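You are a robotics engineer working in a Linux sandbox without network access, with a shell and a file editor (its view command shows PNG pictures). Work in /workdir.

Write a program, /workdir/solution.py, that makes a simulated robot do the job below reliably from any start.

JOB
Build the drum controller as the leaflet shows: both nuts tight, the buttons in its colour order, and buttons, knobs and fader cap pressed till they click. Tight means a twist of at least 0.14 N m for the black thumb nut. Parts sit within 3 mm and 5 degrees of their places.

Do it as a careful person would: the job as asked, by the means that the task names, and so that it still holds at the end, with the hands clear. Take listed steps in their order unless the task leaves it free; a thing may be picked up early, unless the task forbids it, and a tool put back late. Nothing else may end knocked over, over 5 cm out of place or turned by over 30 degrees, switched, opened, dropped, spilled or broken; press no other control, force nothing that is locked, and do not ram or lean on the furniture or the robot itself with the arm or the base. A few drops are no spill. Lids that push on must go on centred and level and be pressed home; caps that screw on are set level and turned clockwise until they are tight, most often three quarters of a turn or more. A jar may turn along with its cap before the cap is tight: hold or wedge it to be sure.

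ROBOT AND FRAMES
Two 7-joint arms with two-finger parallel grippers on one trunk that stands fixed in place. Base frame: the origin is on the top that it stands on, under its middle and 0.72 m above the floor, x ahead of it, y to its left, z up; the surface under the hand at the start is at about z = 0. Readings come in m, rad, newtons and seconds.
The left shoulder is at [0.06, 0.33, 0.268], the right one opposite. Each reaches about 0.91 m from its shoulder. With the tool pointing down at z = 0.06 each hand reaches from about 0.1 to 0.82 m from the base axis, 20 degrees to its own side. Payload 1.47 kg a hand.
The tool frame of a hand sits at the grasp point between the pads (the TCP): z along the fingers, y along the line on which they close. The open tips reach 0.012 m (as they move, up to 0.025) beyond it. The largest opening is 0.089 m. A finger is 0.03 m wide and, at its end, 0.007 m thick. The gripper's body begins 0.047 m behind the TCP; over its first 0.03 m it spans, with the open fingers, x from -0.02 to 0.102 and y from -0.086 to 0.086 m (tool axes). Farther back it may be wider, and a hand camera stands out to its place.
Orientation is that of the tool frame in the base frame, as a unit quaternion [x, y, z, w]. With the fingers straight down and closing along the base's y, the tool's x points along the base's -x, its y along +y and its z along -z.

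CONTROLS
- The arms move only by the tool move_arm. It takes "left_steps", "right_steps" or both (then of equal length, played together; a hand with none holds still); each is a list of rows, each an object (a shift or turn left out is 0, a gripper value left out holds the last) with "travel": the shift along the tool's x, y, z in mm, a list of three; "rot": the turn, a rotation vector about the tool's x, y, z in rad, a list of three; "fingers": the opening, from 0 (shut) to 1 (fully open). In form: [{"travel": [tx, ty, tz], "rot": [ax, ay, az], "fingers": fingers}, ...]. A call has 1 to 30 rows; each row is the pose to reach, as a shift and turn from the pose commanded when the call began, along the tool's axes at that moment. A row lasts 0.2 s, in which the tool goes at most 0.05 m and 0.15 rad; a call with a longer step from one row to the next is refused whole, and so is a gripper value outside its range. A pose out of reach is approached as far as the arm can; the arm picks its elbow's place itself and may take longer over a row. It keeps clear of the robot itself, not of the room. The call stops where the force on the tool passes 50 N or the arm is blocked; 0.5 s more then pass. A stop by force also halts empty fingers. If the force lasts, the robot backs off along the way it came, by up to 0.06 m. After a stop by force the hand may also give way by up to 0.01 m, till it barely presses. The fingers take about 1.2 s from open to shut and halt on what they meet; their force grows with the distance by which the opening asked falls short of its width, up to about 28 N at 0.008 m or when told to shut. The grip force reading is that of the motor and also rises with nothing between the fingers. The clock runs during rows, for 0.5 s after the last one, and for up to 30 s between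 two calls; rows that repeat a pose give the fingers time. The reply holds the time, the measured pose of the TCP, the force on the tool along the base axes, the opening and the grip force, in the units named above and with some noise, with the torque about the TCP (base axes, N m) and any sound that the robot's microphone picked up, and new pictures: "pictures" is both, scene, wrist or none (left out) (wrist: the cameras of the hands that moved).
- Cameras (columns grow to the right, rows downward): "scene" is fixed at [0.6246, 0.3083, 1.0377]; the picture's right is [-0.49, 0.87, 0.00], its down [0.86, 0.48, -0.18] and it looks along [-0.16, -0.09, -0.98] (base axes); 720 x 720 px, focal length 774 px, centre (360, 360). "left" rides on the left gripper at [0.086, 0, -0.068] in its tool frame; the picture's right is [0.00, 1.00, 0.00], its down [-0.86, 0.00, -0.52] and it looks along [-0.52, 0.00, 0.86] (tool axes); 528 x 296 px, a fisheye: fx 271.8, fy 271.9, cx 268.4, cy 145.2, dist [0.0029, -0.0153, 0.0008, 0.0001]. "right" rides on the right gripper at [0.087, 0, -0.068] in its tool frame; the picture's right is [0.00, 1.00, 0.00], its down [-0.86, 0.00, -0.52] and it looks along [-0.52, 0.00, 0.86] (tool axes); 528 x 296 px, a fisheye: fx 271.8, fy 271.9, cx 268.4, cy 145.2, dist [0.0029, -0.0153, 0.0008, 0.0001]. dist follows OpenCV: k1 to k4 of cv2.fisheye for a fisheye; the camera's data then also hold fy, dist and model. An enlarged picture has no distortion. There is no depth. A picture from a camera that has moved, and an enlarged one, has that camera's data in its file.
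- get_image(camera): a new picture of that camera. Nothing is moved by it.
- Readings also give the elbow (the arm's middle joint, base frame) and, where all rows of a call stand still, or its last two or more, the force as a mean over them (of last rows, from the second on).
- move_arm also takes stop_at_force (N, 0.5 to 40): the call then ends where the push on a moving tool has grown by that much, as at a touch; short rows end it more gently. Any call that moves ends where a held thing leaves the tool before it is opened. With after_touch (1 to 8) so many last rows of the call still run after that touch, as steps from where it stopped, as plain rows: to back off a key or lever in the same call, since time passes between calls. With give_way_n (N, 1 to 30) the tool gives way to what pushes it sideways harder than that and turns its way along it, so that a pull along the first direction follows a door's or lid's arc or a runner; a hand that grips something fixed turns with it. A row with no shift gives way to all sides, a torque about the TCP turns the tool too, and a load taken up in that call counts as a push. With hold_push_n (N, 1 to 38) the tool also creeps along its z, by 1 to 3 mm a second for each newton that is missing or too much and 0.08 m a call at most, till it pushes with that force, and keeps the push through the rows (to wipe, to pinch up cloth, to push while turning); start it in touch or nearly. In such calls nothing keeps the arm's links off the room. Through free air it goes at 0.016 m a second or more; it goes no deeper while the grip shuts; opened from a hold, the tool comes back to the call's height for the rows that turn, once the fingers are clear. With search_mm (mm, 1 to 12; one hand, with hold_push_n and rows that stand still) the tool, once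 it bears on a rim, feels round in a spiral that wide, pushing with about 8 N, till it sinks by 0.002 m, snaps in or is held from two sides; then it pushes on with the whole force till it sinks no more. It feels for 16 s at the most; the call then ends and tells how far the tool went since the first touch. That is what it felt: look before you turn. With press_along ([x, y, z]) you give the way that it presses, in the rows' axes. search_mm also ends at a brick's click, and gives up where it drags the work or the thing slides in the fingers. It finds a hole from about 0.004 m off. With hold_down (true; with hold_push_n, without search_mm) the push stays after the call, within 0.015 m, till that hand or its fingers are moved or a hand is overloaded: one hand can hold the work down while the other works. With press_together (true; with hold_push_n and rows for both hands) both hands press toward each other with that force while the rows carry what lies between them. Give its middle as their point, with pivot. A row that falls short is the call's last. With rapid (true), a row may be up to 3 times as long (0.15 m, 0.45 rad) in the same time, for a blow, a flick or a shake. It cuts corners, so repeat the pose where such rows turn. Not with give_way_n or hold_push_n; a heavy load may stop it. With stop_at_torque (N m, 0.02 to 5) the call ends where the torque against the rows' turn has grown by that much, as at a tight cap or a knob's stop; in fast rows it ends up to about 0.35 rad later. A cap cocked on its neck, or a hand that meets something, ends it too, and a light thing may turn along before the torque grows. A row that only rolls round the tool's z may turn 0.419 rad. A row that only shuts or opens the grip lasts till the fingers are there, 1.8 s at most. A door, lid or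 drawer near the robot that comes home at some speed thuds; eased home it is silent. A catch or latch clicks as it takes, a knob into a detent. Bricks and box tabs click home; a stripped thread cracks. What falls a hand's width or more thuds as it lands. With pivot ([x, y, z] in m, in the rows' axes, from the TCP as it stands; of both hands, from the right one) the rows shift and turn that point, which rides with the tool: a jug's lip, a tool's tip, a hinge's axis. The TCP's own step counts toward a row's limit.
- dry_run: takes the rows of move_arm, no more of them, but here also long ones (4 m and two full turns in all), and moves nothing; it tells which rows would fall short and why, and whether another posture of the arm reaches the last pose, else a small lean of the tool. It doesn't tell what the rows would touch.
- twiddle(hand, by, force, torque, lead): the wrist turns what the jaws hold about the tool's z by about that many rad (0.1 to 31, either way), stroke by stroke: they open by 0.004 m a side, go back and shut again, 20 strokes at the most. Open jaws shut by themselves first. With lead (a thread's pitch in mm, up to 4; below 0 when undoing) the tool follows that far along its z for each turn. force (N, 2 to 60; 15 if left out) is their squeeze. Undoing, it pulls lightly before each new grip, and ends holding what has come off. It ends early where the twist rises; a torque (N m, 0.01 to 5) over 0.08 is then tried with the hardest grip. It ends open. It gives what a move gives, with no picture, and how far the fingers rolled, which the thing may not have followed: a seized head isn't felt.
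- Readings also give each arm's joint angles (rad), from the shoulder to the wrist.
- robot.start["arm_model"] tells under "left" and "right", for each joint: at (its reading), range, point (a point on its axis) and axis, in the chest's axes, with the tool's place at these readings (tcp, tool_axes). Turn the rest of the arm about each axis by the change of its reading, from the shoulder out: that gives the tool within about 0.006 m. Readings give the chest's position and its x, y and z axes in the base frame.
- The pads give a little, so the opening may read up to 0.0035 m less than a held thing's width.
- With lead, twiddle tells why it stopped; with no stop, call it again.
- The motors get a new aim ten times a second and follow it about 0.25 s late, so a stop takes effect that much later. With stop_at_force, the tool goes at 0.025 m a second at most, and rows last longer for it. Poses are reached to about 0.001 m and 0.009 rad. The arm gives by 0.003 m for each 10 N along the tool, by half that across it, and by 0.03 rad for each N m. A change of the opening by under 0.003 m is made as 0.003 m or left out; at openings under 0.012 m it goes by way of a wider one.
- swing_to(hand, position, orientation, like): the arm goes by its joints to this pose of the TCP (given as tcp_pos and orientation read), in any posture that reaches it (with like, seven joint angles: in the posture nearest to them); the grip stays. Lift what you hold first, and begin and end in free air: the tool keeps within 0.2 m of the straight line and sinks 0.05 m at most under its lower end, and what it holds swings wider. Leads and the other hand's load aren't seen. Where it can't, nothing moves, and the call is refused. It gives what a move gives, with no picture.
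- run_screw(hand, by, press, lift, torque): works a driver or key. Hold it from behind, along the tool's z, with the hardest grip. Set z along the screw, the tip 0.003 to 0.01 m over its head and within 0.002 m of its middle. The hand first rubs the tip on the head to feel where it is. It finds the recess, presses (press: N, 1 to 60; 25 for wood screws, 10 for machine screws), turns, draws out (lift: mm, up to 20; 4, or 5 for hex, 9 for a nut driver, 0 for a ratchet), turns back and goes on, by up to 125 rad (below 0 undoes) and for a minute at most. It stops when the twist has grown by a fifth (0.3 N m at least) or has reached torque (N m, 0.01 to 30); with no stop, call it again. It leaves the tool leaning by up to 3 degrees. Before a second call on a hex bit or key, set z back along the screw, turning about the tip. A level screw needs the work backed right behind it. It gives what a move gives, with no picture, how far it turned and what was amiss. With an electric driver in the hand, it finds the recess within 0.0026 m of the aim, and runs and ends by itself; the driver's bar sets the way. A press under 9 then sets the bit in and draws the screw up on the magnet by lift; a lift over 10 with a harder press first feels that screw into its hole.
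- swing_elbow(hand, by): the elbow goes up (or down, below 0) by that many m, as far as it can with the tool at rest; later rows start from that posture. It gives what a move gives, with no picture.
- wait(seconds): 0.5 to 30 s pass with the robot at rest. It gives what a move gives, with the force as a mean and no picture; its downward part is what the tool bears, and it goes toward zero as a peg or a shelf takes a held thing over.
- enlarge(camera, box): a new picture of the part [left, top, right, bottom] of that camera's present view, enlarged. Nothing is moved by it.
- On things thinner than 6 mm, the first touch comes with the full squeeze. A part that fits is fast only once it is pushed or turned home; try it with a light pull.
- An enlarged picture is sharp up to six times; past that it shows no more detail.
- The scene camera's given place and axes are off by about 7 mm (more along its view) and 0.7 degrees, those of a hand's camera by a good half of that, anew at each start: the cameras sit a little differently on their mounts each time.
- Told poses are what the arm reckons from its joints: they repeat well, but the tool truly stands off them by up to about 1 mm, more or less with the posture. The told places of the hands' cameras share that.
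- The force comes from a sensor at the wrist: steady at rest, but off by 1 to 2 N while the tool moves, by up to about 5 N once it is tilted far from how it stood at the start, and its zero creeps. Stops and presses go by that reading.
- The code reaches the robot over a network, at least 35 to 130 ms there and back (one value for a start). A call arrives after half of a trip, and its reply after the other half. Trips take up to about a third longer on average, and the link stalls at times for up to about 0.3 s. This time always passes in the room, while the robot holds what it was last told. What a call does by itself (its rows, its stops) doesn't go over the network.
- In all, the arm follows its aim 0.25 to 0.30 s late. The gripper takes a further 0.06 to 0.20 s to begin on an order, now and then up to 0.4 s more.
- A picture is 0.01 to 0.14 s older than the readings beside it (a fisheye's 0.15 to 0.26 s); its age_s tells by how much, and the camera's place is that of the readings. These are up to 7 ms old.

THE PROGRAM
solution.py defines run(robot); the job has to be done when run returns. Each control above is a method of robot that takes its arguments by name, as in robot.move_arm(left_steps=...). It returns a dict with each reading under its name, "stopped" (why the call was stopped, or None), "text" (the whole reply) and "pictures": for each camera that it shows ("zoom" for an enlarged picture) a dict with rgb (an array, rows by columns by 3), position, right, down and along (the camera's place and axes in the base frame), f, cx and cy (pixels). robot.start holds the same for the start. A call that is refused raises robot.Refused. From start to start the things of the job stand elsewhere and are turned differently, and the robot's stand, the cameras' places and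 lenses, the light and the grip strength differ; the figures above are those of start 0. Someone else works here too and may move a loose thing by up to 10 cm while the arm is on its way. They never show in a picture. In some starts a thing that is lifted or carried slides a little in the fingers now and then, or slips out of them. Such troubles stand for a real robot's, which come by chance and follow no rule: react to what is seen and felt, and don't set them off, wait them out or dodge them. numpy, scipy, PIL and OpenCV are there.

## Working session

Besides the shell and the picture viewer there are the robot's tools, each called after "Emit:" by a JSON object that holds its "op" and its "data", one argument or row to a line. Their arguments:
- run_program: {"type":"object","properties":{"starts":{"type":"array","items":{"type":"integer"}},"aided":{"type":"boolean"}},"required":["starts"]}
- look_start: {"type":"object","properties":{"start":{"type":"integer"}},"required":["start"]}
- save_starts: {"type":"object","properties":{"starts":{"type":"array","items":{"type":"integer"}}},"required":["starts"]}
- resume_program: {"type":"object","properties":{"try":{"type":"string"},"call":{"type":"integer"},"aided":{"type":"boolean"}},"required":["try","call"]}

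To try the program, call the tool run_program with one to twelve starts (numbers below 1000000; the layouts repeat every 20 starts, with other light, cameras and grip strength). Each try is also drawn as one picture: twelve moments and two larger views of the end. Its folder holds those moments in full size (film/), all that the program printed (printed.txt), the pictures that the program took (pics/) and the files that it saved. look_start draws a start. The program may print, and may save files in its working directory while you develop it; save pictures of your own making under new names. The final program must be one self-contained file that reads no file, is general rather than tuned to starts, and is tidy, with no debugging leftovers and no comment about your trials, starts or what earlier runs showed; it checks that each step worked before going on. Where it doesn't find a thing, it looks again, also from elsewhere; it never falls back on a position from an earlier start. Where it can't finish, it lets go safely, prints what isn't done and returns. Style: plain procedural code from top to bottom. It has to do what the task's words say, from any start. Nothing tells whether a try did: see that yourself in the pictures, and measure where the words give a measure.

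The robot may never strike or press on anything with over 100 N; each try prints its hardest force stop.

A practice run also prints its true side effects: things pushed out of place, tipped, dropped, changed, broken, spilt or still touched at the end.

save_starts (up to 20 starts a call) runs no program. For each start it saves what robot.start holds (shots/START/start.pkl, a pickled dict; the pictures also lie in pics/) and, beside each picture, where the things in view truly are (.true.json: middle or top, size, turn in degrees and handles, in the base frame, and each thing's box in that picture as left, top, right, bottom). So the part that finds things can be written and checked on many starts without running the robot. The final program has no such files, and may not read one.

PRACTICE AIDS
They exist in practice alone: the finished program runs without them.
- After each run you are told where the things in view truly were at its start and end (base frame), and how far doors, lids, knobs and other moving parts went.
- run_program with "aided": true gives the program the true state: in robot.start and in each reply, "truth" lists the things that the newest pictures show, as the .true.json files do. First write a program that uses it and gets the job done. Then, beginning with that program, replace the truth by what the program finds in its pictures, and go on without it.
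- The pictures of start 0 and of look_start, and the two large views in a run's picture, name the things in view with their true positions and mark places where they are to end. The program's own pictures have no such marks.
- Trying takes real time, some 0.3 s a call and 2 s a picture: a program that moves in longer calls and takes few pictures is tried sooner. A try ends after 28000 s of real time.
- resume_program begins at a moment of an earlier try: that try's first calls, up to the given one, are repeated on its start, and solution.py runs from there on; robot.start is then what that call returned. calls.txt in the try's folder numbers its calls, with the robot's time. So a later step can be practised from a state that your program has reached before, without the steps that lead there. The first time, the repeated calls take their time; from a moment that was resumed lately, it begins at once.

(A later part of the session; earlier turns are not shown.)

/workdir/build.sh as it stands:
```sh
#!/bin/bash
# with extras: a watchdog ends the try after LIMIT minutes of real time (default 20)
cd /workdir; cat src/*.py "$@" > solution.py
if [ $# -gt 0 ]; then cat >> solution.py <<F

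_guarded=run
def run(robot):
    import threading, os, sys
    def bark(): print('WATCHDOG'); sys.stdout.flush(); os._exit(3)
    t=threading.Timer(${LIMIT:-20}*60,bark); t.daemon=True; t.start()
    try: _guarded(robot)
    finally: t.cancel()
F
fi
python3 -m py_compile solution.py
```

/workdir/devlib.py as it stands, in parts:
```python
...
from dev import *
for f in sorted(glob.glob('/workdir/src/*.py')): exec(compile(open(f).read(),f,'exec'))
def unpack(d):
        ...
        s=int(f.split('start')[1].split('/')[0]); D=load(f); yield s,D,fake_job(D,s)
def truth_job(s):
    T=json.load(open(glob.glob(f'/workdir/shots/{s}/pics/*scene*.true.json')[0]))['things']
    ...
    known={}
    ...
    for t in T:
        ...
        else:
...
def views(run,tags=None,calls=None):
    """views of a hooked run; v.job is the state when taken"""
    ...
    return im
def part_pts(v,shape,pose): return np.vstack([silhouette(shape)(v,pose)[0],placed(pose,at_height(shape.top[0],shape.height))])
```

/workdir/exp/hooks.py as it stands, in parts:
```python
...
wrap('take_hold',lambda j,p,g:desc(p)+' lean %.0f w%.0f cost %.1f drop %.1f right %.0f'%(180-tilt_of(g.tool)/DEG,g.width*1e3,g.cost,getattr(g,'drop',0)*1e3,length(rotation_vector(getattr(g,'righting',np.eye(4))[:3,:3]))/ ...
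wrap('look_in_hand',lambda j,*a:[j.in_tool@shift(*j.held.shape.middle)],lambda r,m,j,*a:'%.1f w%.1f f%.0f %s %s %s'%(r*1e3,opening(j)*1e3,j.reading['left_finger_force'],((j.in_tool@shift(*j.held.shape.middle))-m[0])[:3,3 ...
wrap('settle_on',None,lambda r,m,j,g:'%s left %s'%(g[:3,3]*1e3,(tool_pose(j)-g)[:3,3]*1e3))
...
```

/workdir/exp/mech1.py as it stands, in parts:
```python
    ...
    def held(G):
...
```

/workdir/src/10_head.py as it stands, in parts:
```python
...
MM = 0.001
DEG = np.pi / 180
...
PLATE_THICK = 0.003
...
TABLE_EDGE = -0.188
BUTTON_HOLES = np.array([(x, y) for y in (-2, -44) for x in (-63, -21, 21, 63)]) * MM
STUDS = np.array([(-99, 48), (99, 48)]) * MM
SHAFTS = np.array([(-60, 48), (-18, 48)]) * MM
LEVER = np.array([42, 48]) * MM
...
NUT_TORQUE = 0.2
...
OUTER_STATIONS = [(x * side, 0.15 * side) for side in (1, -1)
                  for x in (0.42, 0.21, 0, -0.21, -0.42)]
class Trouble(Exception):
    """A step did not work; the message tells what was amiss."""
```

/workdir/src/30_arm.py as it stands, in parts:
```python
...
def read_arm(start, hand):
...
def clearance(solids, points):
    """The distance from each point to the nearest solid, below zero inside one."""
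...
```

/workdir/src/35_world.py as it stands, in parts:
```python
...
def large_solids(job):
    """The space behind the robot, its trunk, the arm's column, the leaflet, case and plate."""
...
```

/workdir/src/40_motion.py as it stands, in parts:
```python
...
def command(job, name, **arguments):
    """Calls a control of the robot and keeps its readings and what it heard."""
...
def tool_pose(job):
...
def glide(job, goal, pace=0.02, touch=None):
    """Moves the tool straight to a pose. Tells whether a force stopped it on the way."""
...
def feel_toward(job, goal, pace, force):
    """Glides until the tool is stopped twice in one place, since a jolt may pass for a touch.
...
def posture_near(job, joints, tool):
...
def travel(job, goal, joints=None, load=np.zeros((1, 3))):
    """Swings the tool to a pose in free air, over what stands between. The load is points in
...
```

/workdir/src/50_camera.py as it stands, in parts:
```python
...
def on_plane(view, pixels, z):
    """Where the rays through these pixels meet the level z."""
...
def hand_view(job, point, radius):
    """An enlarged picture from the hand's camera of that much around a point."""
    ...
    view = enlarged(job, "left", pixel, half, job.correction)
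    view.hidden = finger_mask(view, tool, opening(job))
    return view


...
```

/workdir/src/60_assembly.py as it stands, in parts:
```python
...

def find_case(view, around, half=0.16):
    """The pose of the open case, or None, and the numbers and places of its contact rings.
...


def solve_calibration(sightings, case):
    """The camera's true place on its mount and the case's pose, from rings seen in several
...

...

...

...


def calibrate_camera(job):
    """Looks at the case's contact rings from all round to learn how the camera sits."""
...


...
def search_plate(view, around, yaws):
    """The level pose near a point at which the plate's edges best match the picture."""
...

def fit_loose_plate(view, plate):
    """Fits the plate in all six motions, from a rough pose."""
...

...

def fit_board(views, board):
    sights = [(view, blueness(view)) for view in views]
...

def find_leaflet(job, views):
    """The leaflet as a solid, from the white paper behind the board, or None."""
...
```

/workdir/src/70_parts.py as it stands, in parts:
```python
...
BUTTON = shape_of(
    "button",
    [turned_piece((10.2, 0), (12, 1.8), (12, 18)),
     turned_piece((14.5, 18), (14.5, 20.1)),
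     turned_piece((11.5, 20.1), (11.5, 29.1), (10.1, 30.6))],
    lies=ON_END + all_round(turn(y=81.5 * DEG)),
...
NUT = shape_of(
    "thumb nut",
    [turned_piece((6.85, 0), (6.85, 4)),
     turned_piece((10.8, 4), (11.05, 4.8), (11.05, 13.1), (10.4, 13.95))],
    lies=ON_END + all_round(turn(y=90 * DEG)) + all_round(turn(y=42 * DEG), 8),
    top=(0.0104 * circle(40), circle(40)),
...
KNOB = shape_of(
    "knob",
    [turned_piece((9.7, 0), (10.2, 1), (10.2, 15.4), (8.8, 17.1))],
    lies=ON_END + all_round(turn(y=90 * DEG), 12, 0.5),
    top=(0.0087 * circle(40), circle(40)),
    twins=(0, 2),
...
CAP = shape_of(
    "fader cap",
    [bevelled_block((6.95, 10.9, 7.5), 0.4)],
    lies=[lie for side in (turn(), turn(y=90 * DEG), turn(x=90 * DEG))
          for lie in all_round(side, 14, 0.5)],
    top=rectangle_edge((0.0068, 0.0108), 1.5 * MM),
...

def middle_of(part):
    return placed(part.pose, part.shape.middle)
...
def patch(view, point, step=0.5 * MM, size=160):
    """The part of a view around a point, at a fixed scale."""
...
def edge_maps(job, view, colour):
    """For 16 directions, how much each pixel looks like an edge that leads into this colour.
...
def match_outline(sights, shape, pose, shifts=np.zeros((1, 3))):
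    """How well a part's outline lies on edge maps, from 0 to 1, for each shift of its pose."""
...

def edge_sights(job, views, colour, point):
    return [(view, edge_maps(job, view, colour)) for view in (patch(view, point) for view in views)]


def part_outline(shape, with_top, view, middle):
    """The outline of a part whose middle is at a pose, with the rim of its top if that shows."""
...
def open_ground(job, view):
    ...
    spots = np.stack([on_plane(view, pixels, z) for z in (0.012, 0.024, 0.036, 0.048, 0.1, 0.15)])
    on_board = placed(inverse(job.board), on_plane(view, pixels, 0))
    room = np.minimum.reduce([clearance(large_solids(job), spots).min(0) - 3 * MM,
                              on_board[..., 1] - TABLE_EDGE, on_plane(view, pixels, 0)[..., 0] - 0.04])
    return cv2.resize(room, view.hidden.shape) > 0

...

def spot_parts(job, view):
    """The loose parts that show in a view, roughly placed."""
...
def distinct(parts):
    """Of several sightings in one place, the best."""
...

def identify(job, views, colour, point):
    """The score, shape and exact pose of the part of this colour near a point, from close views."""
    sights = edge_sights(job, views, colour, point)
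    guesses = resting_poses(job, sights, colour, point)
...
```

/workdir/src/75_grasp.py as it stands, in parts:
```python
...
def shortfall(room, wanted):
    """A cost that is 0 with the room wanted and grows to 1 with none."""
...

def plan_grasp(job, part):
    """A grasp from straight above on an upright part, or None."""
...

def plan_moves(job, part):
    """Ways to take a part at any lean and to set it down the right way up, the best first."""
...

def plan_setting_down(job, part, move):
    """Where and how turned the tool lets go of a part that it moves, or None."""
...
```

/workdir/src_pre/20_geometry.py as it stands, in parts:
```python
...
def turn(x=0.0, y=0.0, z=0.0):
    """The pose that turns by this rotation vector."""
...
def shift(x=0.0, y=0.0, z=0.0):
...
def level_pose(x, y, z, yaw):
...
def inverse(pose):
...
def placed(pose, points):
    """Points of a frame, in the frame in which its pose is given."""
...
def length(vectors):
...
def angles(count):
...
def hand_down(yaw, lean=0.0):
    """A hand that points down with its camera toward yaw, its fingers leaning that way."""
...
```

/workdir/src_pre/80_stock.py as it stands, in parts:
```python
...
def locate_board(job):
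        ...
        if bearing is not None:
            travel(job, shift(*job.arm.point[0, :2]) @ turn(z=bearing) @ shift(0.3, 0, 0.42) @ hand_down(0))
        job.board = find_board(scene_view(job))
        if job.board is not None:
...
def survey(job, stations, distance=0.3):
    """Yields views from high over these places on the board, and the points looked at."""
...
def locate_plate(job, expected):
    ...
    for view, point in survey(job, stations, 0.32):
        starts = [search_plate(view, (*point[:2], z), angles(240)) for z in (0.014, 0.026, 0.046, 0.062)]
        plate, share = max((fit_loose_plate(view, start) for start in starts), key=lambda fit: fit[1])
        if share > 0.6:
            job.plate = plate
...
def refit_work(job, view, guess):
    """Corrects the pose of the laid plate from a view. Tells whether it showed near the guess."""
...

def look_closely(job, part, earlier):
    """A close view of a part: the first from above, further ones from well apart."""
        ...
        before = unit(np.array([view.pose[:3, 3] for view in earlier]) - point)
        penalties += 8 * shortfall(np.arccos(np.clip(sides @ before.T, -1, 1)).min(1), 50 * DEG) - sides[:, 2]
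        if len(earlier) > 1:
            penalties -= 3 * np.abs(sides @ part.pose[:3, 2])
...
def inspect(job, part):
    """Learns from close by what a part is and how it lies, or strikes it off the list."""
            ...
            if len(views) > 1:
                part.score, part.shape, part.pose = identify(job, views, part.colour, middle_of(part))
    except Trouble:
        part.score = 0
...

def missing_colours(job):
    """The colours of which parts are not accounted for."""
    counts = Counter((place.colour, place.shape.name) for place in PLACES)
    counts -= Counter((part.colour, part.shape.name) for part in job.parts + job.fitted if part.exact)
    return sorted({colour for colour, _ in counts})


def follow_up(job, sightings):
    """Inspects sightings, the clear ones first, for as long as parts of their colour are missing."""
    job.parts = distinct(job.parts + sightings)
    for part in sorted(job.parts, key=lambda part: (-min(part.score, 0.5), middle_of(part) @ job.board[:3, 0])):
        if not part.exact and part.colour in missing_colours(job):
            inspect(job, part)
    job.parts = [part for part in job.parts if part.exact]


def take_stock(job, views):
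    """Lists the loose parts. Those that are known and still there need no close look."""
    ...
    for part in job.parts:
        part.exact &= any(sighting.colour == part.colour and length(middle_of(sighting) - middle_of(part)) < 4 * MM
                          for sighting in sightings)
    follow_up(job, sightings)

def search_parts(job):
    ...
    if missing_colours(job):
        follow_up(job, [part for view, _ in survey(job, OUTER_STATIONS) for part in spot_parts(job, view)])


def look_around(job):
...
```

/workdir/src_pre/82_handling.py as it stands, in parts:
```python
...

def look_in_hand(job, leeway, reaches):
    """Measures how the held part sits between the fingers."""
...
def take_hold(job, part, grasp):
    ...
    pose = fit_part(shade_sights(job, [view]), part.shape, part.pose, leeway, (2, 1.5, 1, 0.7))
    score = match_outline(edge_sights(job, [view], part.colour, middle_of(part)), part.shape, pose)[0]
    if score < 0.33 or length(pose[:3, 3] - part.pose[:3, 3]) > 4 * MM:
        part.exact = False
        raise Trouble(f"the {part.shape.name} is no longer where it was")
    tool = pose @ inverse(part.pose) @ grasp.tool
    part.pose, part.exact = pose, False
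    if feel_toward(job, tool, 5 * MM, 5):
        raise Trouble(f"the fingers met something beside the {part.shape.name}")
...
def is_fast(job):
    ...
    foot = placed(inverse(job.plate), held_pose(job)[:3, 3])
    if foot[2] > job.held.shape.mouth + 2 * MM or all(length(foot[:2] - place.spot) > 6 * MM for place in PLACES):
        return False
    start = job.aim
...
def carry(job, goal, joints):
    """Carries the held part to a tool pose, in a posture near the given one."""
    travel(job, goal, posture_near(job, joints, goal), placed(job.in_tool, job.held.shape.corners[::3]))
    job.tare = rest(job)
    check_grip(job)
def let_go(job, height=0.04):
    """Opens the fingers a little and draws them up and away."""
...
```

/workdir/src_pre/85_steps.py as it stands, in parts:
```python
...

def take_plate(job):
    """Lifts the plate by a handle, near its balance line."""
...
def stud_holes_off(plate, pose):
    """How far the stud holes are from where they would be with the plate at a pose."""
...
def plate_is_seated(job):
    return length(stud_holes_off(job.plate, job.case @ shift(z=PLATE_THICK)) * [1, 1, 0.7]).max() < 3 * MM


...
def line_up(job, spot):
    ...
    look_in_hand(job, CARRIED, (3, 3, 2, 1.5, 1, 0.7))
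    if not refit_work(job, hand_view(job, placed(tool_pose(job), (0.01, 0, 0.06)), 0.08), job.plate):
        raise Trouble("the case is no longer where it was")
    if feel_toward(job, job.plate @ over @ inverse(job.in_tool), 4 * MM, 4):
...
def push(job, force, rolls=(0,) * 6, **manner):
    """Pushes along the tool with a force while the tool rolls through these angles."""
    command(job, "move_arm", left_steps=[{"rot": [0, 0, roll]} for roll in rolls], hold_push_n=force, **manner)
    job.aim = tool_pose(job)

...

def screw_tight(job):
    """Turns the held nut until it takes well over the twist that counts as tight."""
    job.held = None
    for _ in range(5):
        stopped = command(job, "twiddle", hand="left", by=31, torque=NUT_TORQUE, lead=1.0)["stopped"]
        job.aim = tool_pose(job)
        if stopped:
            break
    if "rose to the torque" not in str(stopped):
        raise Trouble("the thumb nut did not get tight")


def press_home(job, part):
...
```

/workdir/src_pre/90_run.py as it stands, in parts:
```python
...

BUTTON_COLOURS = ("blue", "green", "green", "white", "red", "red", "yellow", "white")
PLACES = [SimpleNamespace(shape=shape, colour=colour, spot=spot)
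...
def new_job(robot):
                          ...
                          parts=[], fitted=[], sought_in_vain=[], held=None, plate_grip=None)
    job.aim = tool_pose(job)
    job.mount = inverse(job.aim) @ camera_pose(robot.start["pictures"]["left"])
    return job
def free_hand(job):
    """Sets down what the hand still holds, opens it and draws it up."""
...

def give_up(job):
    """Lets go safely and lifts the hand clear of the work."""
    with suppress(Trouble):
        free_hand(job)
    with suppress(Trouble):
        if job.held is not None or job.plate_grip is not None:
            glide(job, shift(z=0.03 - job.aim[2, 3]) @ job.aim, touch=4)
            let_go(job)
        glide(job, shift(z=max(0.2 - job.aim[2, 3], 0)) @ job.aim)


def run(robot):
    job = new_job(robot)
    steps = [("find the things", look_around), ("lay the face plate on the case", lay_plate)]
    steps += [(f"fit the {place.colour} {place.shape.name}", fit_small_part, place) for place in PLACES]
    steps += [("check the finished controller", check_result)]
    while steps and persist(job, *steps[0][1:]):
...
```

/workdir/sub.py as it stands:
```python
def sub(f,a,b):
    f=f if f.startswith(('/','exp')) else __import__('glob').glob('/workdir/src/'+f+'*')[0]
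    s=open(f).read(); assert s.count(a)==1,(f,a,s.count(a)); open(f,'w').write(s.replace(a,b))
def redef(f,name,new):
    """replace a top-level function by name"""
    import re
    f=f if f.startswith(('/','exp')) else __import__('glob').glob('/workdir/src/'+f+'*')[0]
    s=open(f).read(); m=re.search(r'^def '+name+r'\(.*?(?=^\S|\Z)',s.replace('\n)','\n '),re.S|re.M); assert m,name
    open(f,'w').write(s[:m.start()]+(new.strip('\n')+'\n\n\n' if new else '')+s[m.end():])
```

```bash
cd /workdir && sed -n 273p src/70_parts.py && cat > /tmp/e1.py <<'E'
from sub import *
redef('70','edge_sights','''
def edge_sights(job, views, colour, point):
    patches = [patch(view, point) for view in views]
    return [(view, edge_maps(job, view, colour)) for view in patches]
''')
sub('80','''            travel(job, shift(*job.arm.point[0, :2]) @ turn(z=bearing) @ shift(0.3, 0, 0.42) @ hand_down(0))
''','''            aside = level_pose(*job.arm.point[0, :2], 0.42, bearing) @ shift(x=0.3)
            travel(job, aside @ hand_down(0))
''')
sub('80','''        starts = [search_plate(view, (*point[:2], z), angles(240)) for z in (0.014, 0.026, 0.046, 0.062)]
        plate, share = max((fit_loose_plate(view, start) for start in starts), key=lambda fit: fit[1])
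''','''        fits = [fit_loose_plate(view, search_plate(view, (*point[:2], z), angles(240)))
                for z in (0.014, 0.026, 0.046, 0.062)]
        plate, share = max(fits, key=lambda fit: fit[1])
''')
sub('80','''        penalties += 8 * shortfall(np.arccos(np.clip(sides @ before.T, -1, 1)).min(1), 50 * DEG) - sides[:, 2]
''','''        apart = np.arccos(np.clip(sides @ before.T, -1, 1)).min(1)
        penalties += 8 * shortfall(apart, 50 * DEG) - sides[:, 2]
''')
sub('80','''                part.score, part.shape, part.pose = identify(job, views, part.colour, middle_of(part))
''','''                part.score, part.shape, part.pose = identify(job, views, part)
''')
sub('70','''def identify(job, views, colour, point):
    """The score, shape and exact pose of the part of this colour near a point, from close views."""
''','''def identify(job, views, sighting):
    """The score, shape and exact pose of a roughly sighted part, from close views."""
    colour, point = sighting.colour, middle_of(sighting)
''')
redef('80','missing_colours','''
def missing_colours(job):
    """The colours of which parts are not accounted for."""
    needed = Counter((place.colour, place.shape.name) for place in PLACES)
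    known = Counter((part.colour, part.shape.name) for part in job.parts + job.fitted if part.exact)
    return sorted({colour for colour, _ in needed - known})
''')
redef('80','follow_up','''
def follow_up(job, sightings):
    """Inspects sightings, the clear ones first, while parts of their colour are missing."""
    job.parts = distinct(job.parts + sightings)
    along_board = sorted(job.parts, key=lambda part: middle_of(part) @ job.board[:3, 0])
    for part in sorted(along_board, key=lambda part: -min(part.score, 0.5)):
        if not part.exact and part.colour in missing_colours(job):
            inspect(job, part)
    job.parts = [part for part in job.parts if part.exact]
''')
sub('80','''        part.exact &= any(sighting.colour == part.colour and length(middle_of(sighting) - middle_of(part)) < 4 * MM
                          for sighting in sightings)
''','''        part.exact &= any(length(middle_of(sighting) - middle_of(part)) < 4 * MM
                          for sighting in sightings if sighting.colour == part.colour)
''')
sub('80','''        follow_up(job, [part for view, _ in survey(job, OUTER_STATIONS) for part in spot_parts(job, view)])
''','''        follow_up(job, [part for view, _ in survey(job, OUTER_STATIONS)
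                        for part in spot_parts(job, view)])
''')
sub('82','''    score = match_outline(edge_sights(job, [view], part.colour, middle_of(part)), part.shape, pose)[0]
    if score < 0.33 or length(pose[:3, 3] - part.pose[:3, 3]) > 4 * MM:
        part.exact = False
        raise Trouble(f"the {part.shape.name} is no longer where it was")
    tool = pose @ inverse(part.pose) @ grasp.tool
    part.pose, part.exact = pose, False
''','''    sights = edge_sights(job, [view], part.colour, middle_of(part))
    moved = length(pose[:3, 3] - part.pose[:3, 3])
    part.exact = False
    if moved > 4 * MM or match_outline(sights, part.shape, pose)[0] < 0.33:
        raise Trouble(f"the {part.shape.name} is no longer where it was")
    tool = pose @ inverse(part.pose) @ grasp.tool
    part.pose = pose
''')
sub('82','''    if foot[2] > job.held.shape.mouth + 2 * MM or all(length(foot[:2] - place.spot) > 6 * MM for place in PLACES):
''','''    off_place = min(length(foot[:2] - place.spot) for place in PLACES)
    if off_place > 6 * MM or foot[2] > job.held.shape.mouth + 2 * MM:
''')
sub('82','''    travel(job, goal, posture_near(job, joints, goal), placed(job.in_tool, job.held.shape.corners[::3]))
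''','''    load = placed(job.in_tool, job.held.shape.corners[::3])
    travel(job, goal, posture_near(job, joints, goal), load)
''')
sub('85','''    return length(stud_holes_off(job.plate, job.case @ shift(z=PLATE_THICK)) * [1, 1, 0.7]).max() < 3 * MM
''','''    gaps = stud_holes_off(job.plate, job.case @ shift(z=PLATE_THICK))
    return length(gaps * [1, 1, 0.7]).max() < 3 * MM
''')
sub('85','''    if not refit_work(job, hand_view(job, placed(tool_pose(job), (0.01, 0, 0.06)), 0.08), job.plate):
''','''    view = hand_view(job, placed(tool_pose(job), (0.01, 0, 0.06)), 0.08)
    if not refit_work(job, view, job.plate):
''')
sub('85','''    command(job, "move_arm", left_steps=[{"rot": [0, 0, roll]} for roll in rolls], hold_push_n=force, **manner)
''','''    rows = [{"rot": [0, 0, roll]} for roll in rolls]
    command(job, "move_arm", left_steps=rows, hold_push_n=force, **manner)
''')
redef('85','screw_tight','''
def screw_tight(job):
    """Turns the held nut until it takes well over the twist that counts as tight."""
    job.held = None
    for _ in range(5):
        reply = command(job, "twiddle", hand="left", by=31, torque=NUT_TORQUE, lead=1.0)
        job.aim = tool_pose(job)
        if reply["stopped"]:
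            break
    if "rose to the torque" not in str(reply["stopped"]):
        raise Trouble("the thumb nut did not get tight")
''')
s=open('src/90_run.py').read()
a=s.index('BUTTON_COLOURS'); b=s.index('    job.aim = tool_pose(job)\n    job.mount')
s=s[:a]+'''def places_of(shape, colours, spots):
    return [SimpleNamespace(shape=shape, colour=colour, spot=spot)
            for colour, spot in zip(colours, spots)]


# The small parts in the leaflet's order.
PLACES = [*places_of(NUT, ["black", "black"], STUDS),
          *places_of(BUTTON, ["blue", "green", "green", "white"], BUTTON_HOLES[:4]),
          *places_of(BUTTON, ["red", "red", "yellow", "white"], BUTTON_HOLES[4:]),
          *places_of(KNOB, ["orange", "orange"], SHAFTS),
          *places_of(CAP, ["black"], [LEVER])]


def new_job(robot):
    """What the program knows of the robot and the things, nearly nothing at first."""
    job = SimpleNamespace(robot=robot, reading=robot.start, arm=read_arm(robot.start, "left"),
                          correction=np.eye(4), sounds="", held=None, plate_grip=None,
                          board=None, leaflet=None, case=None, plate=None, laid=False,
                          parts=[], fitted=[], sought_in_vain=[])
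'''+s[b:]
open('src/90_run.py','w').write(s)
sub('90','''fit_small_part, place) for place in PLACES]''','''fit_small_part, place)
              for place in PLACES]''')
redef('90','give_up','''
def give_up(job):
    """Lets go safely, at worst on what lies straight below, and lifts the hand clear."""
    with suppress(Trouble):
        free_hand(job)
    with suppress(Trouble):
        if job.held is not None or job.plate_grip is not None:
            feel_toward(job, shift(z=0.03 - job.aim[2, 3]) @ job.aim, 5 * MM, 4)
            let_go(job)
    with suppress(Trouble):
        glide(job, shift(z=max(0.2 - job.aim[2, 3], 0)) @ job.aim)
''')
import glob
for f in sorted(glob.glob('src/*.py')):
    t=open(f).read().strip('\n'); open(f,'w').write(t+('\n' if '90_' in f else '\n\n\n'))
E
python3 -c "exec(open('/tmp/e1.py').read())"; python3 lint.py; awk 'length>100{print FILENAME":"FNR}' src/*.py | tr '\n' ' '; sed -i 's/silhouette(shape)(v,pose)/silhouette(shape,v,pose)/' devlib.py
cat > exp/cmp.py <<'E'
# old against tidied code on stored views
import glob,time
src=open('/workdir/devlib.py').read()
N={};O={}
exec(src,N); exec(src.replace('/workdir/src/','/workdir/src_pre/'),O)
np=N['np']
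def both(f):
    r=[]
    for M in (O,N):
        t=time.time(); r.append(f(M,M is N)); r.append(time.time()-t)
    print(f.__name__,'diff',np.abs(np.array(r[0])-np.array(r[2])).max(),'time %.1f %.1f'%(r[1],r[3]))
R='019_start57'
@both
def spot(M,new):
    V=list(M['views'](R,('survey',)))[3:6]; job=next(M['views'](R,('look_closely',))).job
    return [[p.score,*p.pose.ravel()] for v in V for p in M['spot_parts'](job,v)]
@both
def ident(M,new):
    V=list(M['views'](R,('look_closely',)))[:2]; job=V[1].job
    p=min(job.parts,key=lambda p:M['length'](M['middle_of'](p)-V[1].point))
    s,sh,pose=M['identify'](job,V,p) if new else M['identify'](job,V,p.colour,M['middle_of'](p)); return [s,*pose.ravel()]
@both
def plate(M,new):
    v=next(M['views'](R,('take_plate',))); p,s=M['fit_loose_plate'](v,v.job.plate); return [s,*p.ravel()]
@both
def board(M,new):
    V=list(M['views'](R,('survey',)))[1:9]; job=next(M['views'](R,('look_closely',))).job
    return [*M['fit_board'](V,job.board)[0].ravel(),*M['find_leaflet'](job,V)[0].ravel()]
@both
def calib(M,new):
    S=[]
    for v in M['views'](R,('calibrate_camera',)):
        c,n,r=M['find_case'](v,v.point,0.1); S.append((v,n,M['project'](v,r)))
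    a,b,g=M['solve_calibration'](S,c); return [*a.ravel(),*b.ravel(),*g]
@both
def mask(M,new):
    v=next(M['views'](R,('look_in_hand',))); return M['finger_mask'](v,v.tool,v.width).mean()
@both
def moves(M,new):
    o=[]
    for s in (5,17):
        job,_=M['truth_job'](s)
        for p in job.parts:
            g=M['plan_grasp'](job,p)
            if g is None:
                m=M['plan_moves'](job,p)[0]; o+=[m.cost,M['plan_setting_down'](job,p,m).cost]
            else: o.append(g.cost)
    return o
E
PYTHONWARNINGS=ignore timeout 570 python3 -c "exec(open('exp/cmp.py').read())"
```

```text
                              on_board[..., 1] - TABLE_EDGE, on_plane(view, pixels, 0)[..., 0] - 0.04])
unused: set()
command undefined {'refusal'}
persist undefined {'trouble'}
lines 2242 long 1
src/70_parts.py:274 spot diff 4.286626942295868e-09 time 2.1 2.1
ident diff 2.9419700009469807e-10 time 0.4 0.4
plate diff 3.5798585207302835e-09 time 0.0 0.0
board diff 0.0 time 1.3 1.3
calib diff 4.262531716481277e-10 time 0.3 0.2
mask diff 0.000577508034894425 time 0.0 0.0
moves diff 3.0031607527902793e-05 time 21.4 21.4
```

```bash
cd /workdir && cat > /tmp/e1.py <<'E'
from sub import *
sub('70','''    on_board = placed(inverse(job.board), on_plane(view, pixels, 0))
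    room = np.minimum.reduce([clearance(large_solids(job), spots).min(0) - 3 * MM,
                              on_board[..., 1] - TABLE_EDGE, on_plane(view, pixels, 0)[..., 0] - 0.04])
''','''    ground = on_plane(view, pixels, 0)
    room = np.minimum.reduce([clearance(large_solids(job), spots).min(0) - 3 * MM,
                              placed(inverse(job.board), ground)[..., 1] - TABLE_EDGE,
                              ground[..., 0] - 0.04])
''')
sub('exp/hooks.py',"'%.1f w%.1f f%.0f %s %s %s'%(r*1e3,opening","'w%.1f f%.0f %s %s %s'%(opening")
E
python3 -c "exec(open('/tmp/e1.py').read())"; python3 lint.py; LIMIT=110 ./build.sh exp/hooks.py
```

```text
unused: set()
command undefined {'refusal'}
persist undefined {'trouble'}
lines 2243 long 0
```

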